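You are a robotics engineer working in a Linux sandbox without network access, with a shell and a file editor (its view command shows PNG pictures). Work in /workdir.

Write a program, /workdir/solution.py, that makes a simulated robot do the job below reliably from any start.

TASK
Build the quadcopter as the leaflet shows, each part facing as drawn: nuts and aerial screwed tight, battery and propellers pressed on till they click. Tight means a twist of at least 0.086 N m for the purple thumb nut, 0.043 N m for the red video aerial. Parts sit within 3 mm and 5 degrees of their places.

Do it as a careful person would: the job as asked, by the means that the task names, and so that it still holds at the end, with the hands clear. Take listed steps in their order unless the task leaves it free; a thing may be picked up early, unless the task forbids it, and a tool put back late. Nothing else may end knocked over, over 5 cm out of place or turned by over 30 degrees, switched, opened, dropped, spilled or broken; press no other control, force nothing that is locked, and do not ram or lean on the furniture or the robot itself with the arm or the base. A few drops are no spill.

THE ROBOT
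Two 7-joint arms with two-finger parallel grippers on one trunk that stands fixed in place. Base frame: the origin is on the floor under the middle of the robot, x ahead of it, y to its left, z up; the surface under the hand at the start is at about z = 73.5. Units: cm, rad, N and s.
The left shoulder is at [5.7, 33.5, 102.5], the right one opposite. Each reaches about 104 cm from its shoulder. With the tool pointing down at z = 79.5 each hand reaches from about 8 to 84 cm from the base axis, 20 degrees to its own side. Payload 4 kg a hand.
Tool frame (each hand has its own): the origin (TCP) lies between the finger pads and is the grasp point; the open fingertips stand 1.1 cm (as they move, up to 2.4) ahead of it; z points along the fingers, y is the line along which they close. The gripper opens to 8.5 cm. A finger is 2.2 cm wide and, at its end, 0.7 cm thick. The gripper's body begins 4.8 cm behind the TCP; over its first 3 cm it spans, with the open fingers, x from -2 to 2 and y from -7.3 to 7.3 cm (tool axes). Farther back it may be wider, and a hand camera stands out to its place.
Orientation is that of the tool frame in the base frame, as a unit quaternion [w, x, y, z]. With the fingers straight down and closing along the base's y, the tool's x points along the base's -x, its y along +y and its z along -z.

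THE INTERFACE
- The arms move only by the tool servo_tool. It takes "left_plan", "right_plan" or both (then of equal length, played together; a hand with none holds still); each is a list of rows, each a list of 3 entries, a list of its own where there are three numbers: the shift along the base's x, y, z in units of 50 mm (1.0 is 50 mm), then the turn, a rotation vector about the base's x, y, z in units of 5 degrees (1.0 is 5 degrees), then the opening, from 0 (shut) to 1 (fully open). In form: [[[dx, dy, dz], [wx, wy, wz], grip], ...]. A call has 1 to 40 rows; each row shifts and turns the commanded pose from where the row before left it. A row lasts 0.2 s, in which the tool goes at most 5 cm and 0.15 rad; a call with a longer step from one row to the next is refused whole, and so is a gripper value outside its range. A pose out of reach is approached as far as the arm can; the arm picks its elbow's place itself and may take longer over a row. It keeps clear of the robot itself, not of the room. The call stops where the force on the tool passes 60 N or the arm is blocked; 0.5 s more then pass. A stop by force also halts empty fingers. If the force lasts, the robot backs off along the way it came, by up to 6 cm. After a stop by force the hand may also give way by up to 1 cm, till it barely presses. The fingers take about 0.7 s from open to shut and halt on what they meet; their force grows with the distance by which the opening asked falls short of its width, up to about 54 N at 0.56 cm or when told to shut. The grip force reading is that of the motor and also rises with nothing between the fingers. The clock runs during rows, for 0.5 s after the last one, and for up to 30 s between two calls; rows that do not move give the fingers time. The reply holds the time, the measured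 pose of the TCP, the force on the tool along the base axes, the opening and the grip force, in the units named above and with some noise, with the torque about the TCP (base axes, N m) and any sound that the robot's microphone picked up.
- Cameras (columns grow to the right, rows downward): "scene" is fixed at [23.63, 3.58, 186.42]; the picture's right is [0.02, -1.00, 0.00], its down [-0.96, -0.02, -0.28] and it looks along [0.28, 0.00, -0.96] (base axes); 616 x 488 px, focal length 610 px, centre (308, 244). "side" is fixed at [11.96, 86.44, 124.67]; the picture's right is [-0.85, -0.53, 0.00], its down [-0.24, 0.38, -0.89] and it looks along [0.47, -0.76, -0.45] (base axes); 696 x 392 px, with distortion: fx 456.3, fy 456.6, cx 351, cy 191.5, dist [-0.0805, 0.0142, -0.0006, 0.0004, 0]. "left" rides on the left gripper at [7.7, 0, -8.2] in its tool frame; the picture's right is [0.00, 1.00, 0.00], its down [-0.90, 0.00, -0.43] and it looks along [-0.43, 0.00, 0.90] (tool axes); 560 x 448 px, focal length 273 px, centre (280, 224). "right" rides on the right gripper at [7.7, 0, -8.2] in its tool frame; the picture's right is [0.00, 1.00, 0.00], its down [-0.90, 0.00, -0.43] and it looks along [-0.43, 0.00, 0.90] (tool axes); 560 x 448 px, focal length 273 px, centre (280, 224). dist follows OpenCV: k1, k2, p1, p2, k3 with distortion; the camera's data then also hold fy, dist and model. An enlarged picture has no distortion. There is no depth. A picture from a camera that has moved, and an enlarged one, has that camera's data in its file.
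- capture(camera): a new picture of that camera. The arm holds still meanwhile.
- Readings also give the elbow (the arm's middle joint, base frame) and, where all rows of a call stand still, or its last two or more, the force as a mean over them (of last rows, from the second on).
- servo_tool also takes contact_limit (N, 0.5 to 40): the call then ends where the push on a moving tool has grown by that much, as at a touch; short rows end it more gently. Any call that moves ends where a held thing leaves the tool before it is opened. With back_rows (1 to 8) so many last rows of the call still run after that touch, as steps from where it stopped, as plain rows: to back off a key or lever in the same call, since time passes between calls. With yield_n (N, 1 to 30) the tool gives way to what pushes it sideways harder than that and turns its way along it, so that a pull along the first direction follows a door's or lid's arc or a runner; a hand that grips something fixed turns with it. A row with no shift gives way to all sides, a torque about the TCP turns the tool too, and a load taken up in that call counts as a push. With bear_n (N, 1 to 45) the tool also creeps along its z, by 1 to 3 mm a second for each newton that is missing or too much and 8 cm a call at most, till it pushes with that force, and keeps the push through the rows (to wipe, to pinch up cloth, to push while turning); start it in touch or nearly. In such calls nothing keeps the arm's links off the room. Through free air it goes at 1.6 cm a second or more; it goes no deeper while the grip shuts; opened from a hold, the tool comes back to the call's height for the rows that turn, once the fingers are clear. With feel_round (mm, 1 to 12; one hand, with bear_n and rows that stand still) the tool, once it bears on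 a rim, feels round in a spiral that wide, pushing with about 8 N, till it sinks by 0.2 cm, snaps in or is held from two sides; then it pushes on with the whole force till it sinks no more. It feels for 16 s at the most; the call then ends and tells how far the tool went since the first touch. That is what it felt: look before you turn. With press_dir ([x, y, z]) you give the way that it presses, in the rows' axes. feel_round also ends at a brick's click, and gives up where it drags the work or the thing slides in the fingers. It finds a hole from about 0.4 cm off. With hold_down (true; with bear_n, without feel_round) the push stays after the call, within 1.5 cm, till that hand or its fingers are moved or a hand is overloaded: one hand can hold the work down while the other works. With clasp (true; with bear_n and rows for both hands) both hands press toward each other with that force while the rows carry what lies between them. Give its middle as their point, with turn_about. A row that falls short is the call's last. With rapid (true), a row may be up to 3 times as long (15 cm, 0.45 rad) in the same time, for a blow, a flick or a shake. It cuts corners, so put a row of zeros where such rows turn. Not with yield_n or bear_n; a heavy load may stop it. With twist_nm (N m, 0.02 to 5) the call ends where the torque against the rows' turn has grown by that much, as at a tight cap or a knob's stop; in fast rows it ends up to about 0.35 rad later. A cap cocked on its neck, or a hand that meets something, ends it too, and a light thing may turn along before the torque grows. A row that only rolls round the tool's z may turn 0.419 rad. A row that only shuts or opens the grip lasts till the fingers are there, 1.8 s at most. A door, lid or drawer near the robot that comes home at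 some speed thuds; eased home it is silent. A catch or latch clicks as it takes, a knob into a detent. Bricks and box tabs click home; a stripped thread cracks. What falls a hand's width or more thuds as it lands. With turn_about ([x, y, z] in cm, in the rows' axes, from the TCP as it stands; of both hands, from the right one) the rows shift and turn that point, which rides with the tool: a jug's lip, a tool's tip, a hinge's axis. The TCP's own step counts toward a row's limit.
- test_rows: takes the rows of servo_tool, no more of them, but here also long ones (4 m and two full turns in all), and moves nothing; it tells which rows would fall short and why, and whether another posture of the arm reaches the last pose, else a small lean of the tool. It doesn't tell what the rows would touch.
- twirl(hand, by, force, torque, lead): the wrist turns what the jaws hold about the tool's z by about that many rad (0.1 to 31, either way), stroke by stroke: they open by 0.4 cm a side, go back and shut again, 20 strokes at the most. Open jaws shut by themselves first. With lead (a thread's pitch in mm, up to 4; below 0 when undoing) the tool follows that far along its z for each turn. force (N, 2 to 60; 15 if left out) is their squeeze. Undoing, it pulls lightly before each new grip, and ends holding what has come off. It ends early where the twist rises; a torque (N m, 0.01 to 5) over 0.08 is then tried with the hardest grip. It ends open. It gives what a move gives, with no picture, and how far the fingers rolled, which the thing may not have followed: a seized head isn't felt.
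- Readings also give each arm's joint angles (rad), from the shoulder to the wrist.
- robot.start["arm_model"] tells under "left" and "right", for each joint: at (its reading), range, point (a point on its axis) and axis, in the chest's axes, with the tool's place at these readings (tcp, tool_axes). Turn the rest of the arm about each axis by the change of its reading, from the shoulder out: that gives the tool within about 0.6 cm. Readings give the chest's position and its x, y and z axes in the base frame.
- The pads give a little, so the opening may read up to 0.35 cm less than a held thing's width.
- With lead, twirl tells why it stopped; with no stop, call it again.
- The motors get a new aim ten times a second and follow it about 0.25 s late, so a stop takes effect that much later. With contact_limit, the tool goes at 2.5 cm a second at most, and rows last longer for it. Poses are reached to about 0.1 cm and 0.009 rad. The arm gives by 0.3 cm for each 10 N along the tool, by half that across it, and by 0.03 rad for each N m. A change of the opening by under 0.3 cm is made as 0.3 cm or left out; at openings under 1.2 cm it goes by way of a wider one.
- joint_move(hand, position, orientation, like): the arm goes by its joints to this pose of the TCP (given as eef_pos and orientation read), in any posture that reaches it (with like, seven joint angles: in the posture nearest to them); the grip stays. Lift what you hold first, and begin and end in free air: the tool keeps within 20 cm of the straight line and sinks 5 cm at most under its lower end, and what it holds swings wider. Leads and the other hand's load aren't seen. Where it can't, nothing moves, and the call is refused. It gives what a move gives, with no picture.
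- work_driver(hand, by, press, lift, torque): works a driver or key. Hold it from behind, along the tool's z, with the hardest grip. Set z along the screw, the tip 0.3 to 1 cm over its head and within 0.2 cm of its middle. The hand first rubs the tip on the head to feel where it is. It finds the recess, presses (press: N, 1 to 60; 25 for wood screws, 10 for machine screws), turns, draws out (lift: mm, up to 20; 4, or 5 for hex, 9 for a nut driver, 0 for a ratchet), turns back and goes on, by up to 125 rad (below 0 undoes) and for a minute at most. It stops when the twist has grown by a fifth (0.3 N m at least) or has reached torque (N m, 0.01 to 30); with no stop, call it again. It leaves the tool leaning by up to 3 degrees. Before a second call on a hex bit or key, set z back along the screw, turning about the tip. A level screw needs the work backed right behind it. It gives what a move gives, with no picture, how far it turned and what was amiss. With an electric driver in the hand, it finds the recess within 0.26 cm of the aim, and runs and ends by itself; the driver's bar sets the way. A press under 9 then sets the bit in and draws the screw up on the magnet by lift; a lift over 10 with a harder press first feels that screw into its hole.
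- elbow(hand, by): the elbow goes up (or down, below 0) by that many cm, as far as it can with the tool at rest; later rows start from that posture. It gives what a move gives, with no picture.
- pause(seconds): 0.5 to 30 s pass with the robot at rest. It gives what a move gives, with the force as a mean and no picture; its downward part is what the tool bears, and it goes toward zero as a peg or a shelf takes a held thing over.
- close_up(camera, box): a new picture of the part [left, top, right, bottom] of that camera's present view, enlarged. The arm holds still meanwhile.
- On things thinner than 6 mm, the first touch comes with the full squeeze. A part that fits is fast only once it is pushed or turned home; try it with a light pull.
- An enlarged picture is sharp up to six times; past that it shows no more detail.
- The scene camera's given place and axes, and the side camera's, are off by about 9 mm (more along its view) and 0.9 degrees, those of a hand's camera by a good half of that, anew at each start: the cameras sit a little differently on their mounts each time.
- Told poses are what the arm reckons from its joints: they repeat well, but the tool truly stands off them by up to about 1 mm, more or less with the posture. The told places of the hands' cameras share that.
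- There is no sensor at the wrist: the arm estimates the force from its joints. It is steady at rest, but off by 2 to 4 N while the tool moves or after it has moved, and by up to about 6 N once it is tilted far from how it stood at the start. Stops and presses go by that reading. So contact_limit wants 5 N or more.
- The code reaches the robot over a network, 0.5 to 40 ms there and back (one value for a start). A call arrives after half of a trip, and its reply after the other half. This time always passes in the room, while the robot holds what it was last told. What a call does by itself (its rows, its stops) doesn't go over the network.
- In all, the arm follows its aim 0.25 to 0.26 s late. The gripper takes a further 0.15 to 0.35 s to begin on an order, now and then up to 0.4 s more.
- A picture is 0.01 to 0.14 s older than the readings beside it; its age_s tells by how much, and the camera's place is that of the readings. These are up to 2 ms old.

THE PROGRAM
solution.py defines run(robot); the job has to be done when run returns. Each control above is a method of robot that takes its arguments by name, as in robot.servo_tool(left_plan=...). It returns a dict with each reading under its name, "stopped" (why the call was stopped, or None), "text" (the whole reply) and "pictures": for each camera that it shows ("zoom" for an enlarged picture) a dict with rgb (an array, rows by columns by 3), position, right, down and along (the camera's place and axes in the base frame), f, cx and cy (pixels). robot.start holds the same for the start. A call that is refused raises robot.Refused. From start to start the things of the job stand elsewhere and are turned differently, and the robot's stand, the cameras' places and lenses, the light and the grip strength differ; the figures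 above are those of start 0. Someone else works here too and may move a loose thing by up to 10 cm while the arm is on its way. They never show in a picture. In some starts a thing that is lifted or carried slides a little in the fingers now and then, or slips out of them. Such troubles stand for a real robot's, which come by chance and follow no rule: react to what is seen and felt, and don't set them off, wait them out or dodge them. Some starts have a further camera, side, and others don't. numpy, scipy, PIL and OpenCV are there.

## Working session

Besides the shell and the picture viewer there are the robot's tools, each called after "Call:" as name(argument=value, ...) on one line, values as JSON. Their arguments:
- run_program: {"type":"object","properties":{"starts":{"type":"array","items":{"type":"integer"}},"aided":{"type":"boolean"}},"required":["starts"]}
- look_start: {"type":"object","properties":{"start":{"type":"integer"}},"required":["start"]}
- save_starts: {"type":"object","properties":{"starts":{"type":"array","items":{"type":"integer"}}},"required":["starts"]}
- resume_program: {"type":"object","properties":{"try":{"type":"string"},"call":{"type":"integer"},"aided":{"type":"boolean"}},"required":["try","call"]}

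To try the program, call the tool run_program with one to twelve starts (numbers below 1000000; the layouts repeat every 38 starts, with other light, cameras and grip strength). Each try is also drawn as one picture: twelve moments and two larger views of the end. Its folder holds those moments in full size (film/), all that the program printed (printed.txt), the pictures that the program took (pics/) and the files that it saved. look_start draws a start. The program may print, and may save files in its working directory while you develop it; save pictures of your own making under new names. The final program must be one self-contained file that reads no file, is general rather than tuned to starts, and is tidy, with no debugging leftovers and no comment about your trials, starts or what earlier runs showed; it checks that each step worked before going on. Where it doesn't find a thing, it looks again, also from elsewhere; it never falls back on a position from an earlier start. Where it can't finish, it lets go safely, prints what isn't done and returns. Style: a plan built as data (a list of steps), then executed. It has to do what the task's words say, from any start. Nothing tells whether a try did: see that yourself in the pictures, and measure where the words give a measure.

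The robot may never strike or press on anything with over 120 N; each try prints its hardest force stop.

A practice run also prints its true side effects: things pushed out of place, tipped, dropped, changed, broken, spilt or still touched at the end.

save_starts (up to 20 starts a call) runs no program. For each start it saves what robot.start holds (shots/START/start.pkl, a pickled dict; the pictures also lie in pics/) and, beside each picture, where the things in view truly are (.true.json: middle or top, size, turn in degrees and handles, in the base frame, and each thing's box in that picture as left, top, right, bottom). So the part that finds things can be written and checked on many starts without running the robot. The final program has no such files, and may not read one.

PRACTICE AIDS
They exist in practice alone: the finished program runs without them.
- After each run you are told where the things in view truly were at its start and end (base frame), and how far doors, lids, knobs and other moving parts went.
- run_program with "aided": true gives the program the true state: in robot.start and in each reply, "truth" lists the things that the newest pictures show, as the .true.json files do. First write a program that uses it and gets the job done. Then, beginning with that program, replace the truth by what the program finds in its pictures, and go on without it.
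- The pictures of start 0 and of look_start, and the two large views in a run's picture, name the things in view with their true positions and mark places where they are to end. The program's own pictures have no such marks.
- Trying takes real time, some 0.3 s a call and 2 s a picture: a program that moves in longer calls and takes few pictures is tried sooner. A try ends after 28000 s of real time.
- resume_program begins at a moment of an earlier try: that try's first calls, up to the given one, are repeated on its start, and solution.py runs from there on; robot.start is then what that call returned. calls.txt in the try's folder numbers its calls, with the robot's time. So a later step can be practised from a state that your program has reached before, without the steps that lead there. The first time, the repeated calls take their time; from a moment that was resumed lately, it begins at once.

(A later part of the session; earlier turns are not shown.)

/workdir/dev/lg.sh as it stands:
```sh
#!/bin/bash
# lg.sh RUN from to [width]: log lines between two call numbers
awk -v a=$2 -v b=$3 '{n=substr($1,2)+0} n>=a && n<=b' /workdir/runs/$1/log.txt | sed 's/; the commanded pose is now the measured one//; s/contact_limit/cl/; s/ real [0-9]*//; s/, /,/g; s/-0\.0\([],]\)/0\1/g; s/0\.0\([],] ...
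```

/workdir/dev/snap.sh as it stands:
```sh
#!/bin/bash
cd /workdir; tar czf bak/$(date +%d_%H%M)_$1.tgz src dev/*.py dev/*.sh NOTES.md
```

View /workdir/dev/m.png

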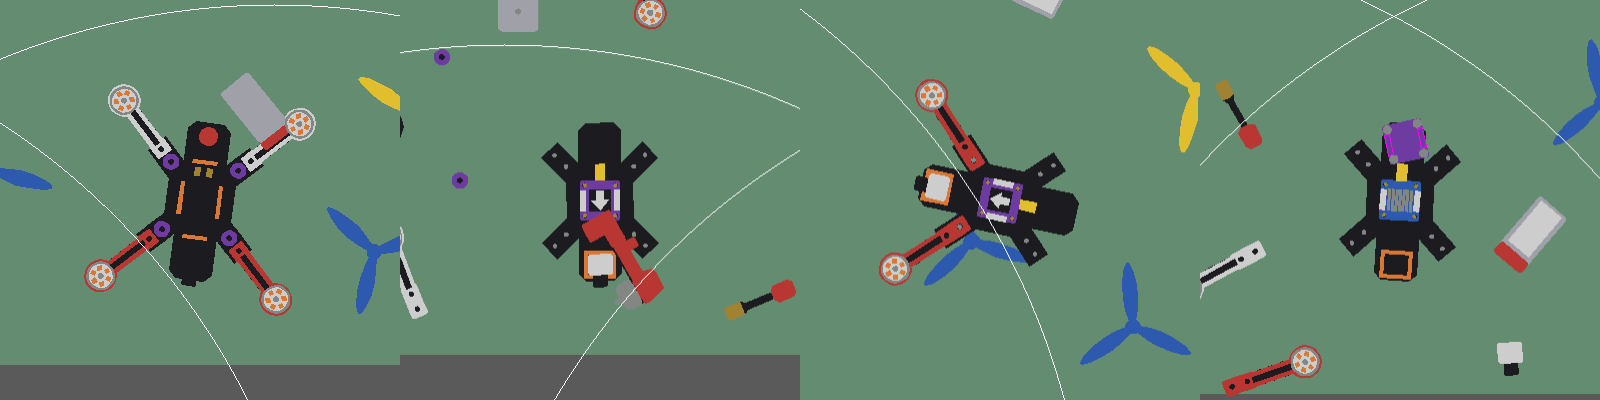

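```bash
cd /workdir; dev/lg.sh 031_start20 600 626 210 | grep -v "fit#"; grep TRUTH runs/031_start20/log.txt | cut -c1-100 | sed -n 7,16p; dev/lg.sh 031_start15 860 872 150 | grep "fit#\|exam"
```

```text
[600] r 1  t1223 p[59.67,-21.19,79.11] e[0.06,0.1,-0.22] w1.6 F[-0.9,-2.1,0.2]
[601] r 10 {'cl': 6} t1225 p[59.61,-21.27,78.27] e[0,0,0] w1.6 F[-0.8,-3.0,2.9] stopped in row 7 (right hand): the force on the tool changed by as much as was asked; the commanded pose now lies on the row's lin
[601] < lower 0.016
[602] r 1  t1226 p[59.6,-21.28,78.26] e[-0.01,-0.01,-0.01] w2.27 F[-0.9,-2.9,2.7]
[603] r 2  t1228 p[58.82,-18.54,81.67] e[-0.03,-0.05,-0.05] w2.27 F[-1.5,-0.7,-0.4]
[604] > take red arm[56.0,-24.0,76.0] right lean0/0 open3.1 cost0.54
[605] r 20  t1233 p[58.17,-23.39,81.45] e[-0.03,-0.01,-0.04] w4.08 F[-1.7,-1.0,1.2]
[607] r 2  t1234 p[58.09,-23.41,79.48] e[-0.09,-0.01,0.01] w3.08 F[-1.1,-1.7,1.3]
[608] r 3 {'cl': 8} t1236 p[58.18,-23.36,76.95] e[-0.06,0.04,0.03] w3.08 F[-0.1,-1.7,0.9]
[609] r 1  t1237 p[58.16,-23.35,76.92] e[-0.08,0.05,0] w1.6 F[-0.3,-1.8,0.9]
[611] r 1  t1238 p[58.16,-23.25,78.45] e[-0.07,0.12,0.03] w1.6 F[-1.6,-1.5,-0.6]
[611] < take 1.0
[612] r 14  t1241 p[40.05,-0.18,84.64] e[0.33,0.27,2.17] w1.64 F[-2.2,-7.5,39.0]
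[613] r 2  t1242 p[40.48,0.17,84.36] e[0,0,0] w1.64 F[-0.5,-1.1,0.5] stops so far: 1,the hardest at 68 N stopped in row 2 (right hand): the force on the tool passed its limit at 68 N (the readings are from afte
[613] TROUBLE the right hand fell short of its pose
[613] > let_go left
[613] > let_go right
[614] r 1  t1243 p[40.43,0.19,85.96] e[-0.05,0.02,0.1] w1.64 F[-0.8,-2.6,-0.3] stops so far: 1,the hardest at 68 N
[615] r 16  t1247 p[58.17,-23.25,79.73] e[-0.03,0.09,0.41] w1.6 F[-1.1,0.5,6.1] stops so far: 1,the hardest at 68 N
[615] > lower right  
[616] r 1  t1248 p[58.18,-23.26,79.73] e[0,0.15,0.41] w1.6 F[-1.0,0.5,6.1] stops so far: 1,the hardest at 68 N
[617] r 19 {'cl': 6} t1251 p[58.33,-23.35,77.87] e[0,0,0] w1.6 F[0.9,-0.3,0.7] stops so far: 1,the hardest at 68 N stopped in row 13 (right hand): the force on the tool changed by as much as was asked; the comm
[617] < lower 0.966
[618] r 1  t1252 p[58.12,-23.35,77.87] e[-0.21,0,0] w3.04 F[0,-0.8,0.9] stops so far: 1,the hardest at 68 N
[619] r 2  t1253 p[58.07,-23.31,82.34] e[-0.2,0.03,-0.03] w3.04 F[-1.2,-0.7,-0.3] stops so far: 1,the hardest at 68 N
[620] r 5  t1254 p[58.05,-23.3,91.5] e[-0.22,0.04,-0.03] w3.04 F[-0.1,-1.0,0.7] stops so far: 1,the hardest at 68 N
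[621] r 14  t1258 p[38.09,-54.04,105.53] e[-0.14,0,-0.01] w3.04 F[-0.5,-2.0,1.1] stops so far: 1,the hardest at 68 N
[621] > let_go left
[621] > let_go right
[622] TRUTH drone bottom plate [44.3,-29.5,76.2] yaw 168.0 tilt 0 foot 73.5
[622] TRUTH blue motor driver board [44.1,-30.5,75.1] yaw 168.0 tilt 0 foot 74.4
[622] TRUTH purple flight controller [44.2,-29.7,76.0] yaw 168.0 tilt 0 foot 75.4
[622] TRUTH small drone camera [45.8,-22.6,75.8] yaw 168.0 tilt 18 foot 74.0
[622] TRUTH red motor arm [54.8,-24.3,76.0] yaw -165.0 tilt 0 foot 73.5
[622] TRUTH red motor arm [39.3,-22.1,76.0] yaw 124.0 tilt 1 foot 73.5
[622] > review
[623] l 2  t1259 p[37.94,54.06,112.05] e[-0.23,0.26,0.11] w8.52 F[-1.2,-0.4,0.6] stops so far: 1,the hardest at 68 N
[624] l joint_move {'hand': 'left','position': [45,32,112.0],'orientation': [0,0,1,0],'like': [-0.2,0.5,-0.8,1.3,0.3,1.4,2.5]} t1262 p[45.09,31.99,111.93] e[0,0,0] w8.52 F[-0.7,0.6,0.7] stops so far: 1,the hard
[625] l 39  t1270 p[54.88,56.05,111.98] e[-0.12,0.05,-0.02] w8.52 F[-0.5,-0.4,0.1] stops so far: 1,the hardest at 68 N
[484] TRUTH red motor arm [60.6, -21.0, 74.8] yaw -147.0 tilt 90 foot 72.7
[484] TRUTH red motor arm [38.1, -11.6, 76.0] yaw -135.0 tilt 0 foot 73.5
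[549] TRUTH red motor arm [43.6, -6.0, 77.4] yaw 172.0 tilt 92 foot 74.3
[622] TRUTH drone bottom plate [44.3, -29.5, 76.2] yaw 168.0 tilt 0 foot 73.5
[622] TRUTH blue motor driver board [44.1, -30.5, 75.1] yaw 168.0 tilt 0 foot 74.4
[622] TRUTH purple flight controller [44.2, -29.7, 76.0] yaw 168.0 tilt 0 foot 75.4
[622] TRUTH small drone camera [45.8, -22.6, 75.8] yaw 168.0 tilt 18 foot 74.0
[622] TRUTH red motor arm [54.8, -24.3, 76.0] yaw -165.0 tilt 0 foot 73.5
[622] TRUTH red motor arm [39.3, -22.1, 76.0] yaw 124.0 tilt 1 foot 73.5
[709] TRUTH red motor arm [55.6, -20.7, 76.0] yaw 128.0 tilt 0 foot 73.5
[862] > examine battery[67.5,-31.6,75.8]
[872]   fit#864 pin_down battery score 0.31 n2293 d[0.16,0.17,-0.45] rot[-3.7,2.1,0.9]
[872]   fit#864 pin_down battery score 0.28 n3319 d[0.22,0.19,-0.53] rot[-4.2,1.9,0.8]
[872]   fit#864 pin_down battery score 0.26 n3056 d[0,0,-0.51] rot[-4.1,1.2,1.1]
[872]   fit#864 pin_down battery score 0.30 n2261 d[0.05,0.07,-0.41] rot[-3.6,1.7,1.1]
[872]   fit#864 pin_down battery score 0.44 n2354 d[0.45,0.65,-0.2] rot[3.6,6.5,-6.7]
[872]   fit#864 pin_down battery score 0.26 n2671 d[-0.12,0.46,0.06] rot[-11.2,-8.7,-4.0]
[872]   fit#864 pin_down battery score 0.41 n2378 d[0.15,0.05,-0.58] rot[-1.7,-5.1,1.9]
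[872]   fit#864 pin_down battery score 0.60 n2500 d[-0.17,-0.36,-0.55] rot[-8.2,3.1,-1.0]
[872]   fit#864 pin_down battery score 0.27 n4448 d[0.39,-0.02,-0.69] rot[-1.4,-2.4,0.5]
[872]   fit#864 pin_down battery score 0.38 n2581 d[0.08,-0.35,-0.55] rot[9.4,14.6,4.7]
[872] < examine 1.0
```

```bash
cd /workdir; python3 dev/show.py 031_start15 864 866 868 864r 866r 868r; cat src/b_solid.py | sed -n 1,141p
```

```text
# ----------------------------------------------------------------------------
# Shapes: every thing is a list of painted convex solids.
# ----------------------------------------------------------------------------

PAINTS = {
    "mat": (100, 140, 112), "black": (28, 28, 32), "white": (205, 205, 205),
    "grey": (160, 160, 168), "steel": (130, 135, 132), "red": (185, 55, 50),
    "orange": (215, 120, 55), "yellow": (225, 190, 45), "brass": (160, 130, 50),
    "blue": (45, 90, 175), "purple": (110, 60, 160), "unsure": (0, 0, 0),
}
PAINT_NAMES = list(PAINTS)
PAINT_RGB = np.array(list(PAINTS.values()), float)
MAT, STEEL, UNSURE = (PAINT_NAMES.index(name) for name in ("mat", "steel", "unsure"))


class Solid:
    """A convex solid, given as a stack of anticlockwise rings of corners."""

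    def __init__(self, rings, paint):
        self.rings = np.asarray(rings, float)
        self.paint = paint

    def moved(self, T):
        return Solid(apply(T, self.rings), self.paint)


def prism(outline, z0, z1, paint):
    return Solid([[(x, y, z) for x, y in outline] for z in (z0, z1)], paint)


def oblong(x0, x1, y0, y1, radius=0.0, steps=3):
    """The outline of a rectangle with rounded corners."""
    corners = [(x1 - radius, y1 - radius), (x0 + radius, y1 - radius),
               (x0 + radius, y0 + radius), (x1 - radius, y0 + radius)]
    angles = np.linspace(0, 90, steps + 1) if radius else [0]
    return [np.add(corner, radius * heading(90 * k + a)[:2])
            for k, corner in enumerate(corners) for a in angles]


def block(x0, x1, half_width, z0, z1, paint, radius=0.0, y=0.0):
    return prism(oblong(x0, x1, y - half_width, y + half_width, radius), z0, z1, paint)


def lathe(x, y, profile, paint, sides=20):
    """A solid of revolution; the profile lists (radius, height) from below."""
    rim = np.array([heading(360 * k / sides) for k in range(sides)])
    return Solid([rim * radius + (x, y, z) for radius, z in profile], paint)


def spot(x, y, radius, z, paint="black"):
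    return lathe(x, y, [(radius, z), (radius, z + 0.004)], paint, 16)


def around(solids, angles):
    return [solid.moved(turn("z", angle)) for angle in angles for solid in solids]


class Shape:
    """The solids of one thing, packed for casting rays and listing edges."""

    def __init__(self, solids):
        self.solids = solids
        self.paints = np.array([PAINT_NAMES.index(solid.paint) for solid in solids])
        self.points = np.concatenate([solid.rings.reshape(-1, 3) for solid in solids])
        planes, edges, self.faces, self.corners = [], [], [], []
        point, face = 0, 0
        for number, solid in enumerate(solids):
            rings = solid.rings
            k, n = rings.shape[:2]
            after = np.roll(rings, -1, 1)
            caps = np.cross(rings[[0, -1]], after[[0, -1]]).sum(1) * [[-1], [1]]
            sides = np.cross(after[1:] - rings[:-1], rings[1:] - after[:-1])
            normals = unit(np.concatenate([caps[:1], sides.reshape(-1, 3), caps[1:]]))
            planes.append(np.c_[normals, (rings.reshape(-1, 3) @ normals.T).max(0)])
            corner = point + np.arange(k * n).reshape(k, n)
            side = face + 1 + np.arange((k - 1) * n).reshape(k - 1, n)
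            band = np.vstack([np.full(n, face), side, np.full(n, side.max() + 1)])
            for columns in ((corner, np.roll(corner, -1, 1), band[:-1], band[1:]),
                            (corner[:-1], corner[1:], np.roll(side, 1, 1), side)):
                edges.append(np.stack([*columns, np.full_like(columns[0], number)], -1).reshape(-1, 5))
            self.faces.append(slice(face, face + len(normals)))
            self.corners.append(slice(point, point + k * n))
            point, face = point + k * n, face + len(normals)
        self.planes, self.edges = np.concatenate(planes), np.concatenate(edges)
        self.middles = np.array([self.points[span].mean(0) for span in self.corners])
        self.radii = np.array([np.linalg.norm(self.points[span] - middle, axis=1).max()
                               for span, middle in zip(self.corners, self.middles)])
        self.middle = (self.points.min(0) + self.points.max(0)) / 2
        self.radius = np.linalg.norm(self.points - self.middle, axis=1).max()

    def cast(self, eye, rays):
        """Distance, paint and surface normal where each unit ray first meets the shape."""
        reach = np.full(len(rays), np.inf)
        paint = np.full(len(rays), MAT)
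        normal = np.zeros((len(rays), 3))
        offsets = self.middles - eye
        near = (offsets ** 2).sum(1)[:, None] - (offsets @ rays.T) ** 2 < self.radii[:, None] ** 2
        for number in np.flatnonzero(near.any(1)):
            which = np.flatnonzero(near[number])
            planes = self.planes[self.faces[number]]
            slope = rays[which] @ planes[:, :3].T + 1e-12
            cross = (planes[:, 3] - planes[:, :3] @ eye) / slope
            entries = np.where(slope < 0, cross, -np.inf)
            entry, leave = entries.max(1), np.where(slope > 0, cross, np.inf).min(1)
            hit = (entry < leave) & (entry > 0) & (entry < reach[which])
            reach[which[hit]] = entry[hit]
            paint[which[hit]] = self.paints[number]
            normal[which[hit]] = planes[entries[hit].argmax(1), :3]
        return reach, paint, normal

    def surface(self, spacing):
        """Points spread over the outside."""
        ends = self.points[self.edges[:, :2]]
        counts = np.ceil(np.linalg.norm(ends[:, 1] - ends[:, 0], axis=1) / spacing).astype(int) + 1
        points = [np.linspace(a, b, count) for (a, b), count in zip(ends, counts)]
        across = np.arange(-self.radius, self.radius, spacing)
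        grid = np.stack(np.meshgrid(across, across, [0.0]), -1).reshape(-1, 3)
        for axis, sign in product(range(3), (1, -1)):
            eye = self.middle + 300 * sign * np.roll(UP, axis)
            rays = unit(self.middle + np.roll(grid, axis, 1) - eye)
            reach = self.cast(eye, rays)[0]
            points.append((eye + rays * np.minimum(reach, 1e3)[:, None])[np.isfinite(reach)])
        points = np.concatenate(points)
        return points[np.unique(np.rint(points / (0.6 * spacing)), axis=0, return_index=True)[1]]

    def gap(self, points, within=3.0):
        """How near the points come to the shape (a low estimate); below 0 if one is inside."""
        nearest = within
        for faces, corners in zip(self.faces, self.corners):
            box = self.points[corners]
            close = points[((points > box.min(0) - nearest) & (points < box.max(0) + nearest)).all(1)]
            if len(close):
                nearest = min(nearest, (close @ self.planes[faces, :3].T - self.planes[faces, 3]).max(1).min())
        return nearest


def apart(shape, A, B):
    """How far a shape's points lie apart, at most, between two poses."""
    return np.linalg.norm(apply(A, shape.points) - apply(B, shape.points), axis=1).max()
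```

View /workdir/dev/m.png

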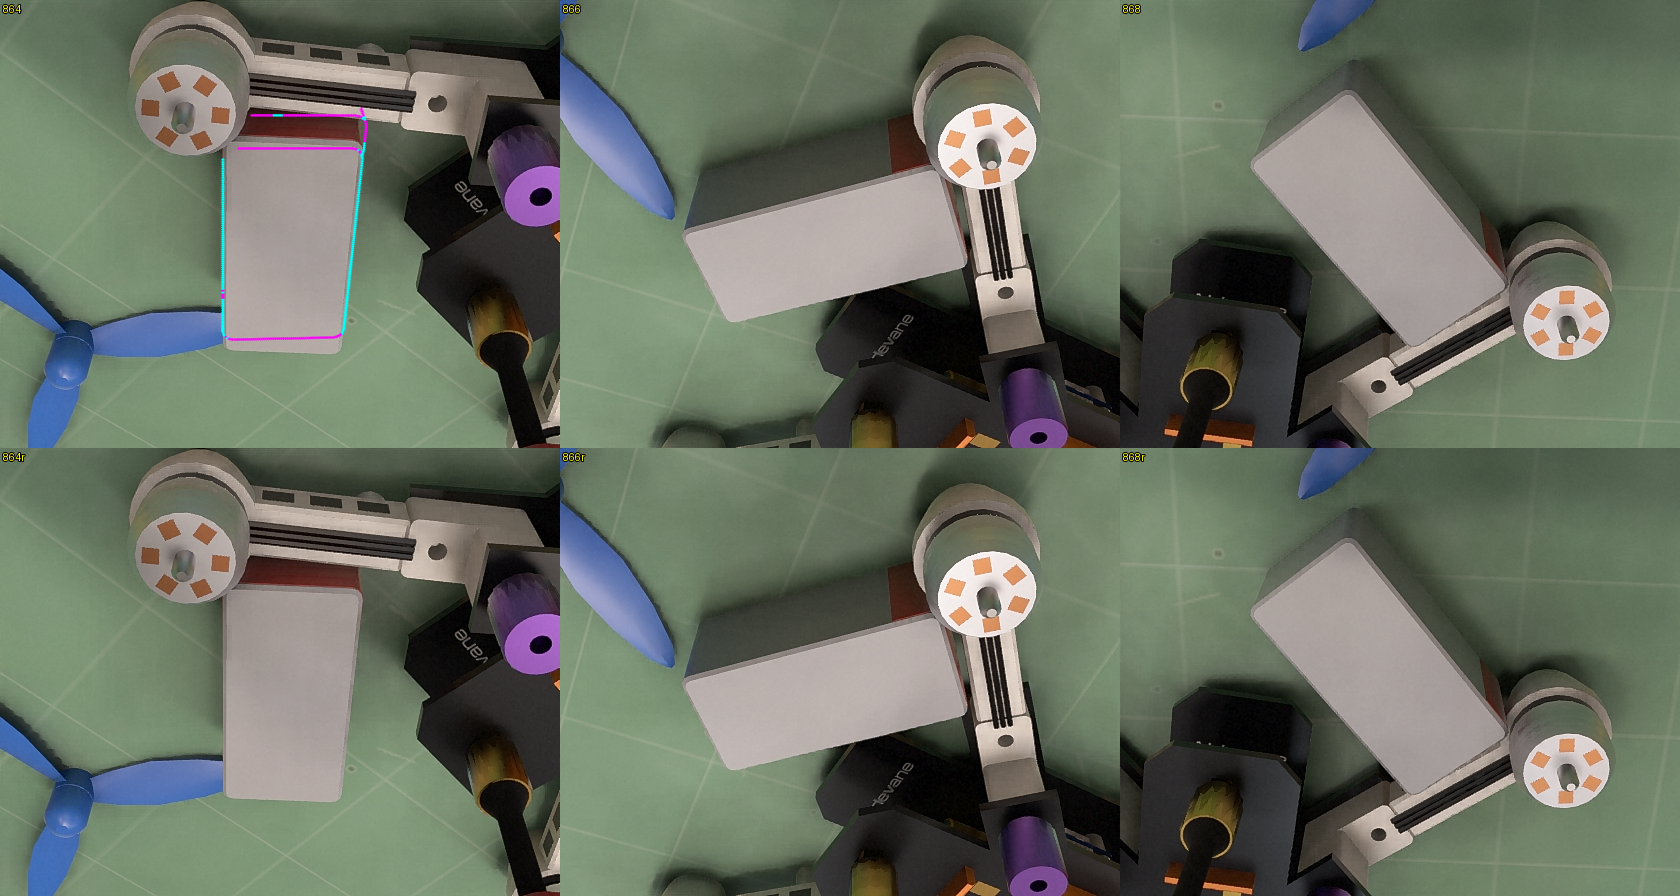

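```bash
cd /workdir; ls runs/031_start20/v | grep -E "^(59|60|61)[0-9].png" | tr '\n' ' '; dev/lg.sh 031_start20 588 600 130 | grep -v "fit#"; python3 - <<'E'
import cv2,numpy as np,glob
fs=[f'runs/031_start20/v/{n}.png' for n in (585,591,595,599,606,610)]
ims=[cv2.imread(f) if cv2.imread(f) is not None else np.zeros((448,560,3),np.uint8) for f in fs]
cv2.imwrite('dev/m.png',cv2.resize(np.vstack([np.hstack(ims[:3]),np.hstack(ims[3:])]),None,fx=.75,fy=.75))
E
```

```text
591.png 595.png 598.png 604.png 606.png 610.png [588] < examine 1.0
[588] WORLD leaflet[79.5,-4.6,-0.7] bottom plate[44.3,-5.1,-179.3] top plate[29.6,35.1,-100.9] yellow propeller[32.0,-26.0,90.1] y
[588] STATE review 
[588] > mount front right arm
[588] > move_aside red arm[43.7,-5.9,77.3]
[588] > take red arm[43.7,-5.9,77.3] right lean54/41 open3.1 cost3.36
[589] r 40  t1210 p[44.98,-11.64,83.15] e[-0.07,0.07,-0.19] w4.16 F[-0.7,-1.1,1.4]
[590] r 5  t1211 p[45.62,-12.19,82.69] e[0,0.05,-0.17] w4.16 F[-0.5,-1.5,0.3]
[592] r 2  t1212 p[46.25,-10.63,81.54] e[-0.02,0.07,-0.22] w3.16 F[-0.8,-0.7,1.6]
[593] r 2 {'cl': 8} t1214 p[46.94,-8.72,80.06] e[-0.03,0.1,-0.28] w3.16 F[-2.3,-1.0,1.4]
[594] r 1  t1215 p[46.94,-8.72,80.06] e[-0.03,0.1,-0.28] w1.6 F[-2.0,-1.3,1.3]
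[596] r 1  t1216 p[46.96,-8.81,81.66] e[0,0,-0.18] w1.6 F[-0.4,-1.1,0.9]
[596] < take 1.0
[596] > set_down right 
[597] r 21  t1222 p[59.67,-21.27,79.32] e[0,-0.02,-0.26] w1.6 F[-1.1,-2.9,0]
[599] r 1  t1222 p[59.68,-21.19,79.12] e[0.04,0.04,-0.21] w1.6 F[-0.8,-2.8,0.4]
[599] > lower right  
[600] r 1  t1223 p[59.67,-21.19,79.11] e[0.06,0.1,-0.22] w1.6 F[-0.9,-2.1,0.2][ WARN:0@0.008] global loadsave.cpp:275 findDecoder imread_('runs/031_start20/v/585.png'): can't open/read file: check file path/integrity
[ WARN:0@0.030] global loadsave.cpp:275 findDecoder imread_('runs/031_start20/v/599.png'): can't open/read file: check file path/integrity
```

View /workdir/dev/m.png

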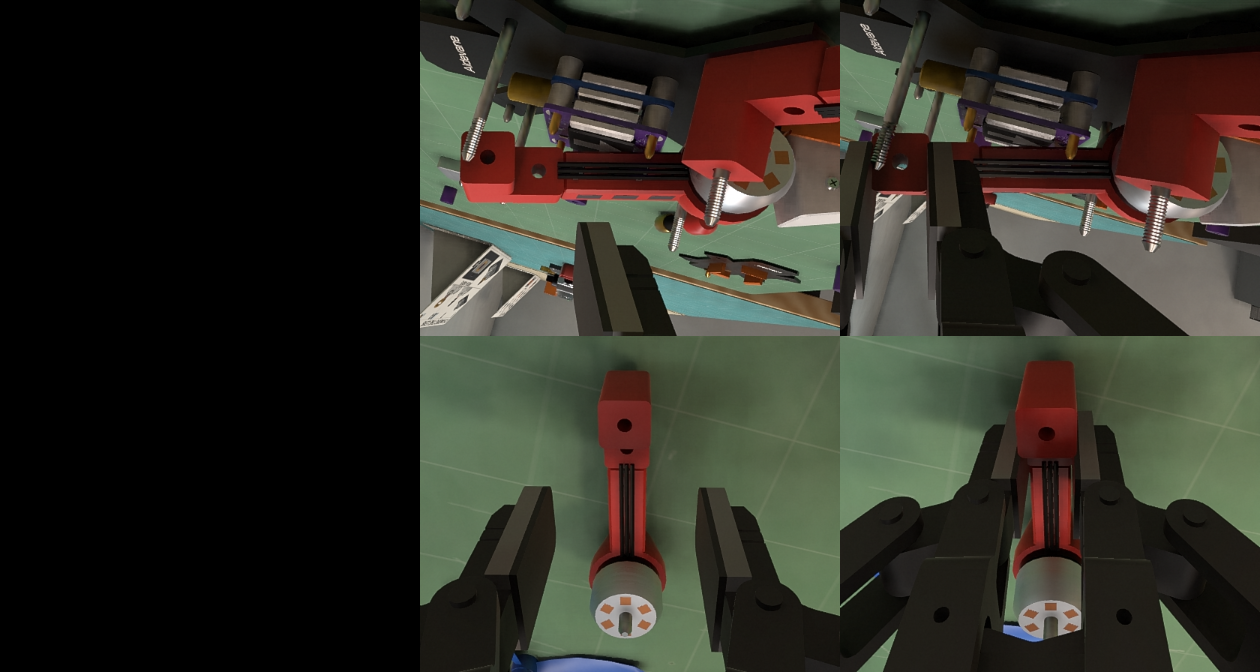

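```bash
cd /workdir; dev/lg.sh 031_start15 640 712 130 | grep ">\|fit#" | grep -v "measure_\|pin_down" | head -20; ls runs/031_start15/v | grep -E "^6[4-6][0-9].png" | tr '\n' ' '; python3 - <<'E'
import cv2,numpy as np,glob,re
fs=[f for f in sorted(glob.glob('runs/031_start15/v/6[4-6]?.png')) if int(re.findall(r'(\d+)\.png',f)[0])>=645][:10]
ims=[cv2.resize((255*(cv2.imread(f)[104:344,160:400]/255.)**.7).astype(np.uint8),(300,300)) for f in fs]
while len(ims)<10: ims.append(ims[0]*0)
cv2.imwrite('dev/m.png',np.vstack([np.hstack(ims[:5]),np.hstack(ims[5:])]))
E
```

```text
[645] > examine thumb nut[61.9,-33.4,74.4]
[655] > examine thumb nut[59.2,11.3,74.2]
[666] > mount rear right nut
[666] > move_aside thumb nut[59.1,11.3,74.2]
[666] > take thumb nut[59.1,11.3,74.2] left lean35/46 open3.0 cost1.41
[668]   fit#668 spot thumb nut score 0.87 n425 d[-0.04,0.14,-0.01] rot[0,0,0.5]
[673] > set_down left 
[676] > lower left  
[681] > examine thumb nut[48.0,0,74.5]
[692] > take thumb nut[48.1,-0.1,74.4] right lean0/0 open3.0 cost0.04
[694]   fit#694 spot thumb nut score 0.86 n451 d[0.01,0,0] rot[0,0,-9.9]
[700] > line_up
[707] > settle 
[707] > lower right 
[711] > measure
[712]   fit#712 measure thumb nut score 0.77 n142 d[0,0,-0.02] rot[-0.1,0.1,0]
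[712] > mount aerial
[712] > move_aside aerial[86.9,30.3,74.3]
[712] > take aerial[86.9,30.3,74.3] left lean24/24 open8.5 cost1.88
641.png 642.png 644.png 645.png 647.png 649.png 651.png 653.png 655.png 658.png 660.png 662.png 664.png 666.png 668.png 
```

View /workdir/dev/m.png

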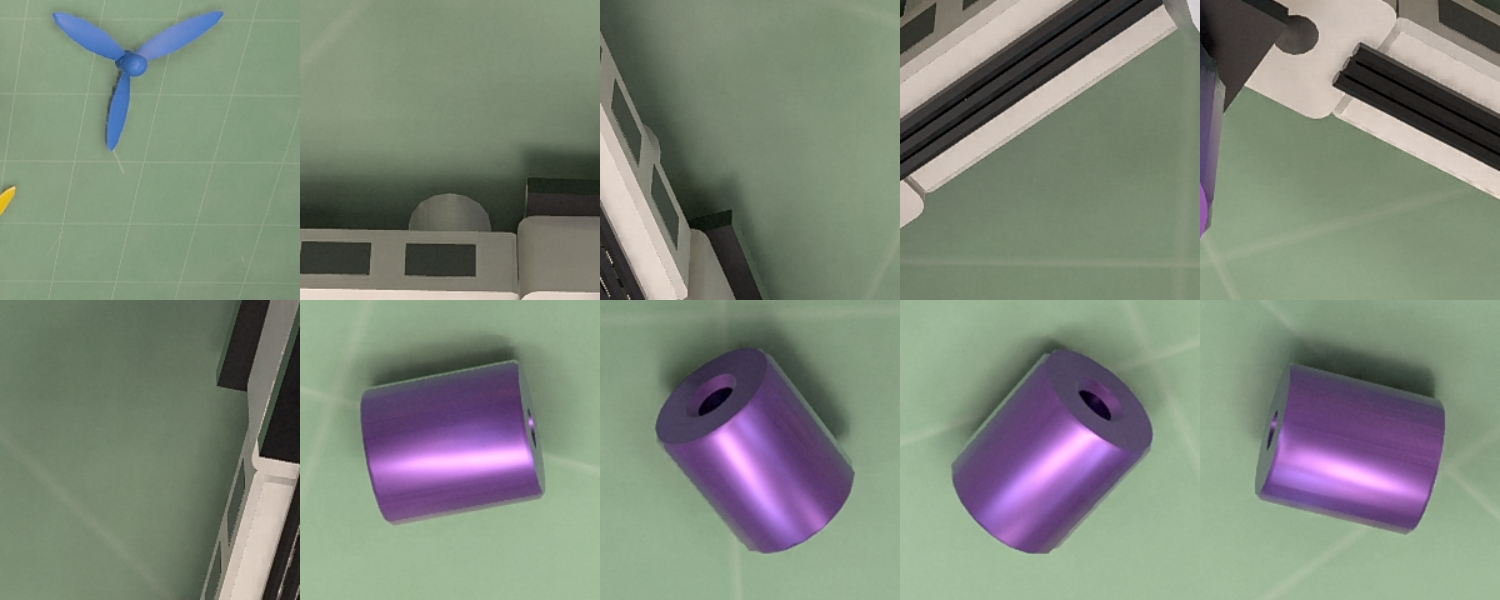

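```bash
cd /workdir
bash dev/snap.sh ctx6a; cat dev/ed.py; sed -n 1,75p src/e_find.py
```

```text
def sub(f,*pairs):
    p='/workdir/'+(f if '/' in f else 'src/'+f); s=open(p).read()
    for a,b in pairs:
        assert s.count(a)==1,(f,a,s.count(a))
        s=s.replace(a,b)
    open(p,'w').write(s)
def between(f,a,b,new):
    p='/workdir/'+(f if '/' in f else 'src/'+f); s=open(p).read()
    i=s.index(a); j=s.index(b,i) if b else len(s)
    open(p,'w').write(s[:i]+new+s[j:])
# ----------------------------------------------------------------------------
# Finding: pictures are laid onto a map of the table, where patterns are sought.
# ----------------------------------------------------------------------------

TABLE = 73.5
CELL = 0.3
LEVELS = np.arange(0, 5.1, 0.5)
TONES = ["mat", "black", "white", "red", "orange", "yellow", "blue", "purple"]
TONE_OF_PAINT = np.array([TONES.index(name) if name in TONES else
                          {"grey": 2, "steel": 2, "brass": 5, "unsure": -1}[name] for name in PAINT_NAMES])
TELLING = np.array([0, 1, 1, 3, 3, 3, 3, 3])
# Rows: the tone seen. Columns: the tone it speaks for, then 1. Glare turns dark paints white.
SPEAKS_FOR = np.float32(np.c_[np.eye(8), np.ones(8)])
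SPEAKS_FOR[2, [1, 6, 7]] = 0.5, 0.2, 0.2
SPEAKS_FOR_BEYOND = np.float32(np.c_[np.full(8, 0.7), np.diag([0, 0.5, 0.5, 1, 0.3, 0.3, 1, 1])[:, 1:], np.ones(8)])
UNSEEN = np.array([0.6] + [0.2] * 7)
HUE_ENDS = [(13, "red"), (33, "orange"), (75, "yellow"), (190, "mat"), (243, "blue"), (325, "purple"), (361, "red")]


def tones_of(view):
    """Each pixel's tone, with the mat serving as the white balance."""
    rgb = cv2.GaussianBlur(np.float32(view.rgb), (0, 0), 0.8)
    red, green, blue = rgb.transpose(2, 0, 1)
    mat = (green > 1.15 * red) & (green > 1.05 * blue) & (green > 50)
    if mat.mean() > 0.02:
        rgb *= np.float32(PAINT_RGB[MAT] / np.median(rgb[mat], 0))
    hue, saturation, value = cv2.cvtColor(rgb, cv2.COLOR_RGB2HSV).transpose(2, 0, 1)
    ends, names = zip(*HUE_ENDS)
    tones = np.array([TONES.index(name) for name in names], np.uint8)[np.searchsorted(ends, hue)]
    plain = saturation * value < np.where(tones == 0, 0.13 * value + 2, 0.17 * value + 13)
    tones[plain] = np.where(value[plain] < 80, TONES.index("black"), TONES.index("white"))
    return tones


def pixels_of(view):
    return np.stack(np.meshgrid(*map(np.arange, view.size)), -1)


def filled(shape, corners):
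    """A mask of the convex hull of corners given as (column, row)."""
    hull = cv2.convexHull(np.ascontiguousarray(np.rint(np.clip(corners, -2e4, 2e4)), np.int32))
    return cv2.fillConvexPoly(np.zeros(shape, np.uint8), hull, 1) > 0


def inland(table, points):
    """How far points lie inside the table's outline."""
    inward = unit(table.mean(0) - (table + np.roll(table, 1, 0)) / 2)
    return (np.asarray(points)[..., :2] @ inward.T - (table * inward).sum(1)).min(-1)


def floor_around(table):
    """What shows beyond the table's edge, as a shape of unknown colour."""
    outer = table + 25 * unit(table - table.mean(0))
    slabs = [cv2.convexHull(np.float32([table[k - 1], table[k], outer[k], outer[k - 1]]))[:, 0] for k in range(4)]
    return Shape([prism(slab, TABLE - 1, TABLE - 0.1, "unsure") for slab in slabs])


class Chart:
    """For each level over the table, cell and tone: how far the views speak for that tone.

    What lies beyond the table's edge counts little, and what lies within the
    corners of a screen not at all.
    """
    LOW, HIGH = np.array([15.0, -78.0]), np.array([115.0, 78.0])

    def __init__(self, views, table=None, screen=None):
        self.size = np.ceil((self.HIGH - self.LOW) / CELL).astype(int)
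        self.places = self.LOW + CELL * np.stack(np.meshgrid(*map(np.arange, self.size), indexing="ij"), -1)
        votes = np.zeros((len(LEVELS), *self.size, len(TONES) + 1), np.float32)
        for view in views:
            pixels, tones = pixels_of(view), tones_of(view)
            marks = SPEAKS_FOR[tones]
            downward = -view.rays(pixels)[..., 2]
            trust = np.clip((1 - downward) / 0.09, 0.1, 1) * (downward > 0.4)
            if table is not None:
```

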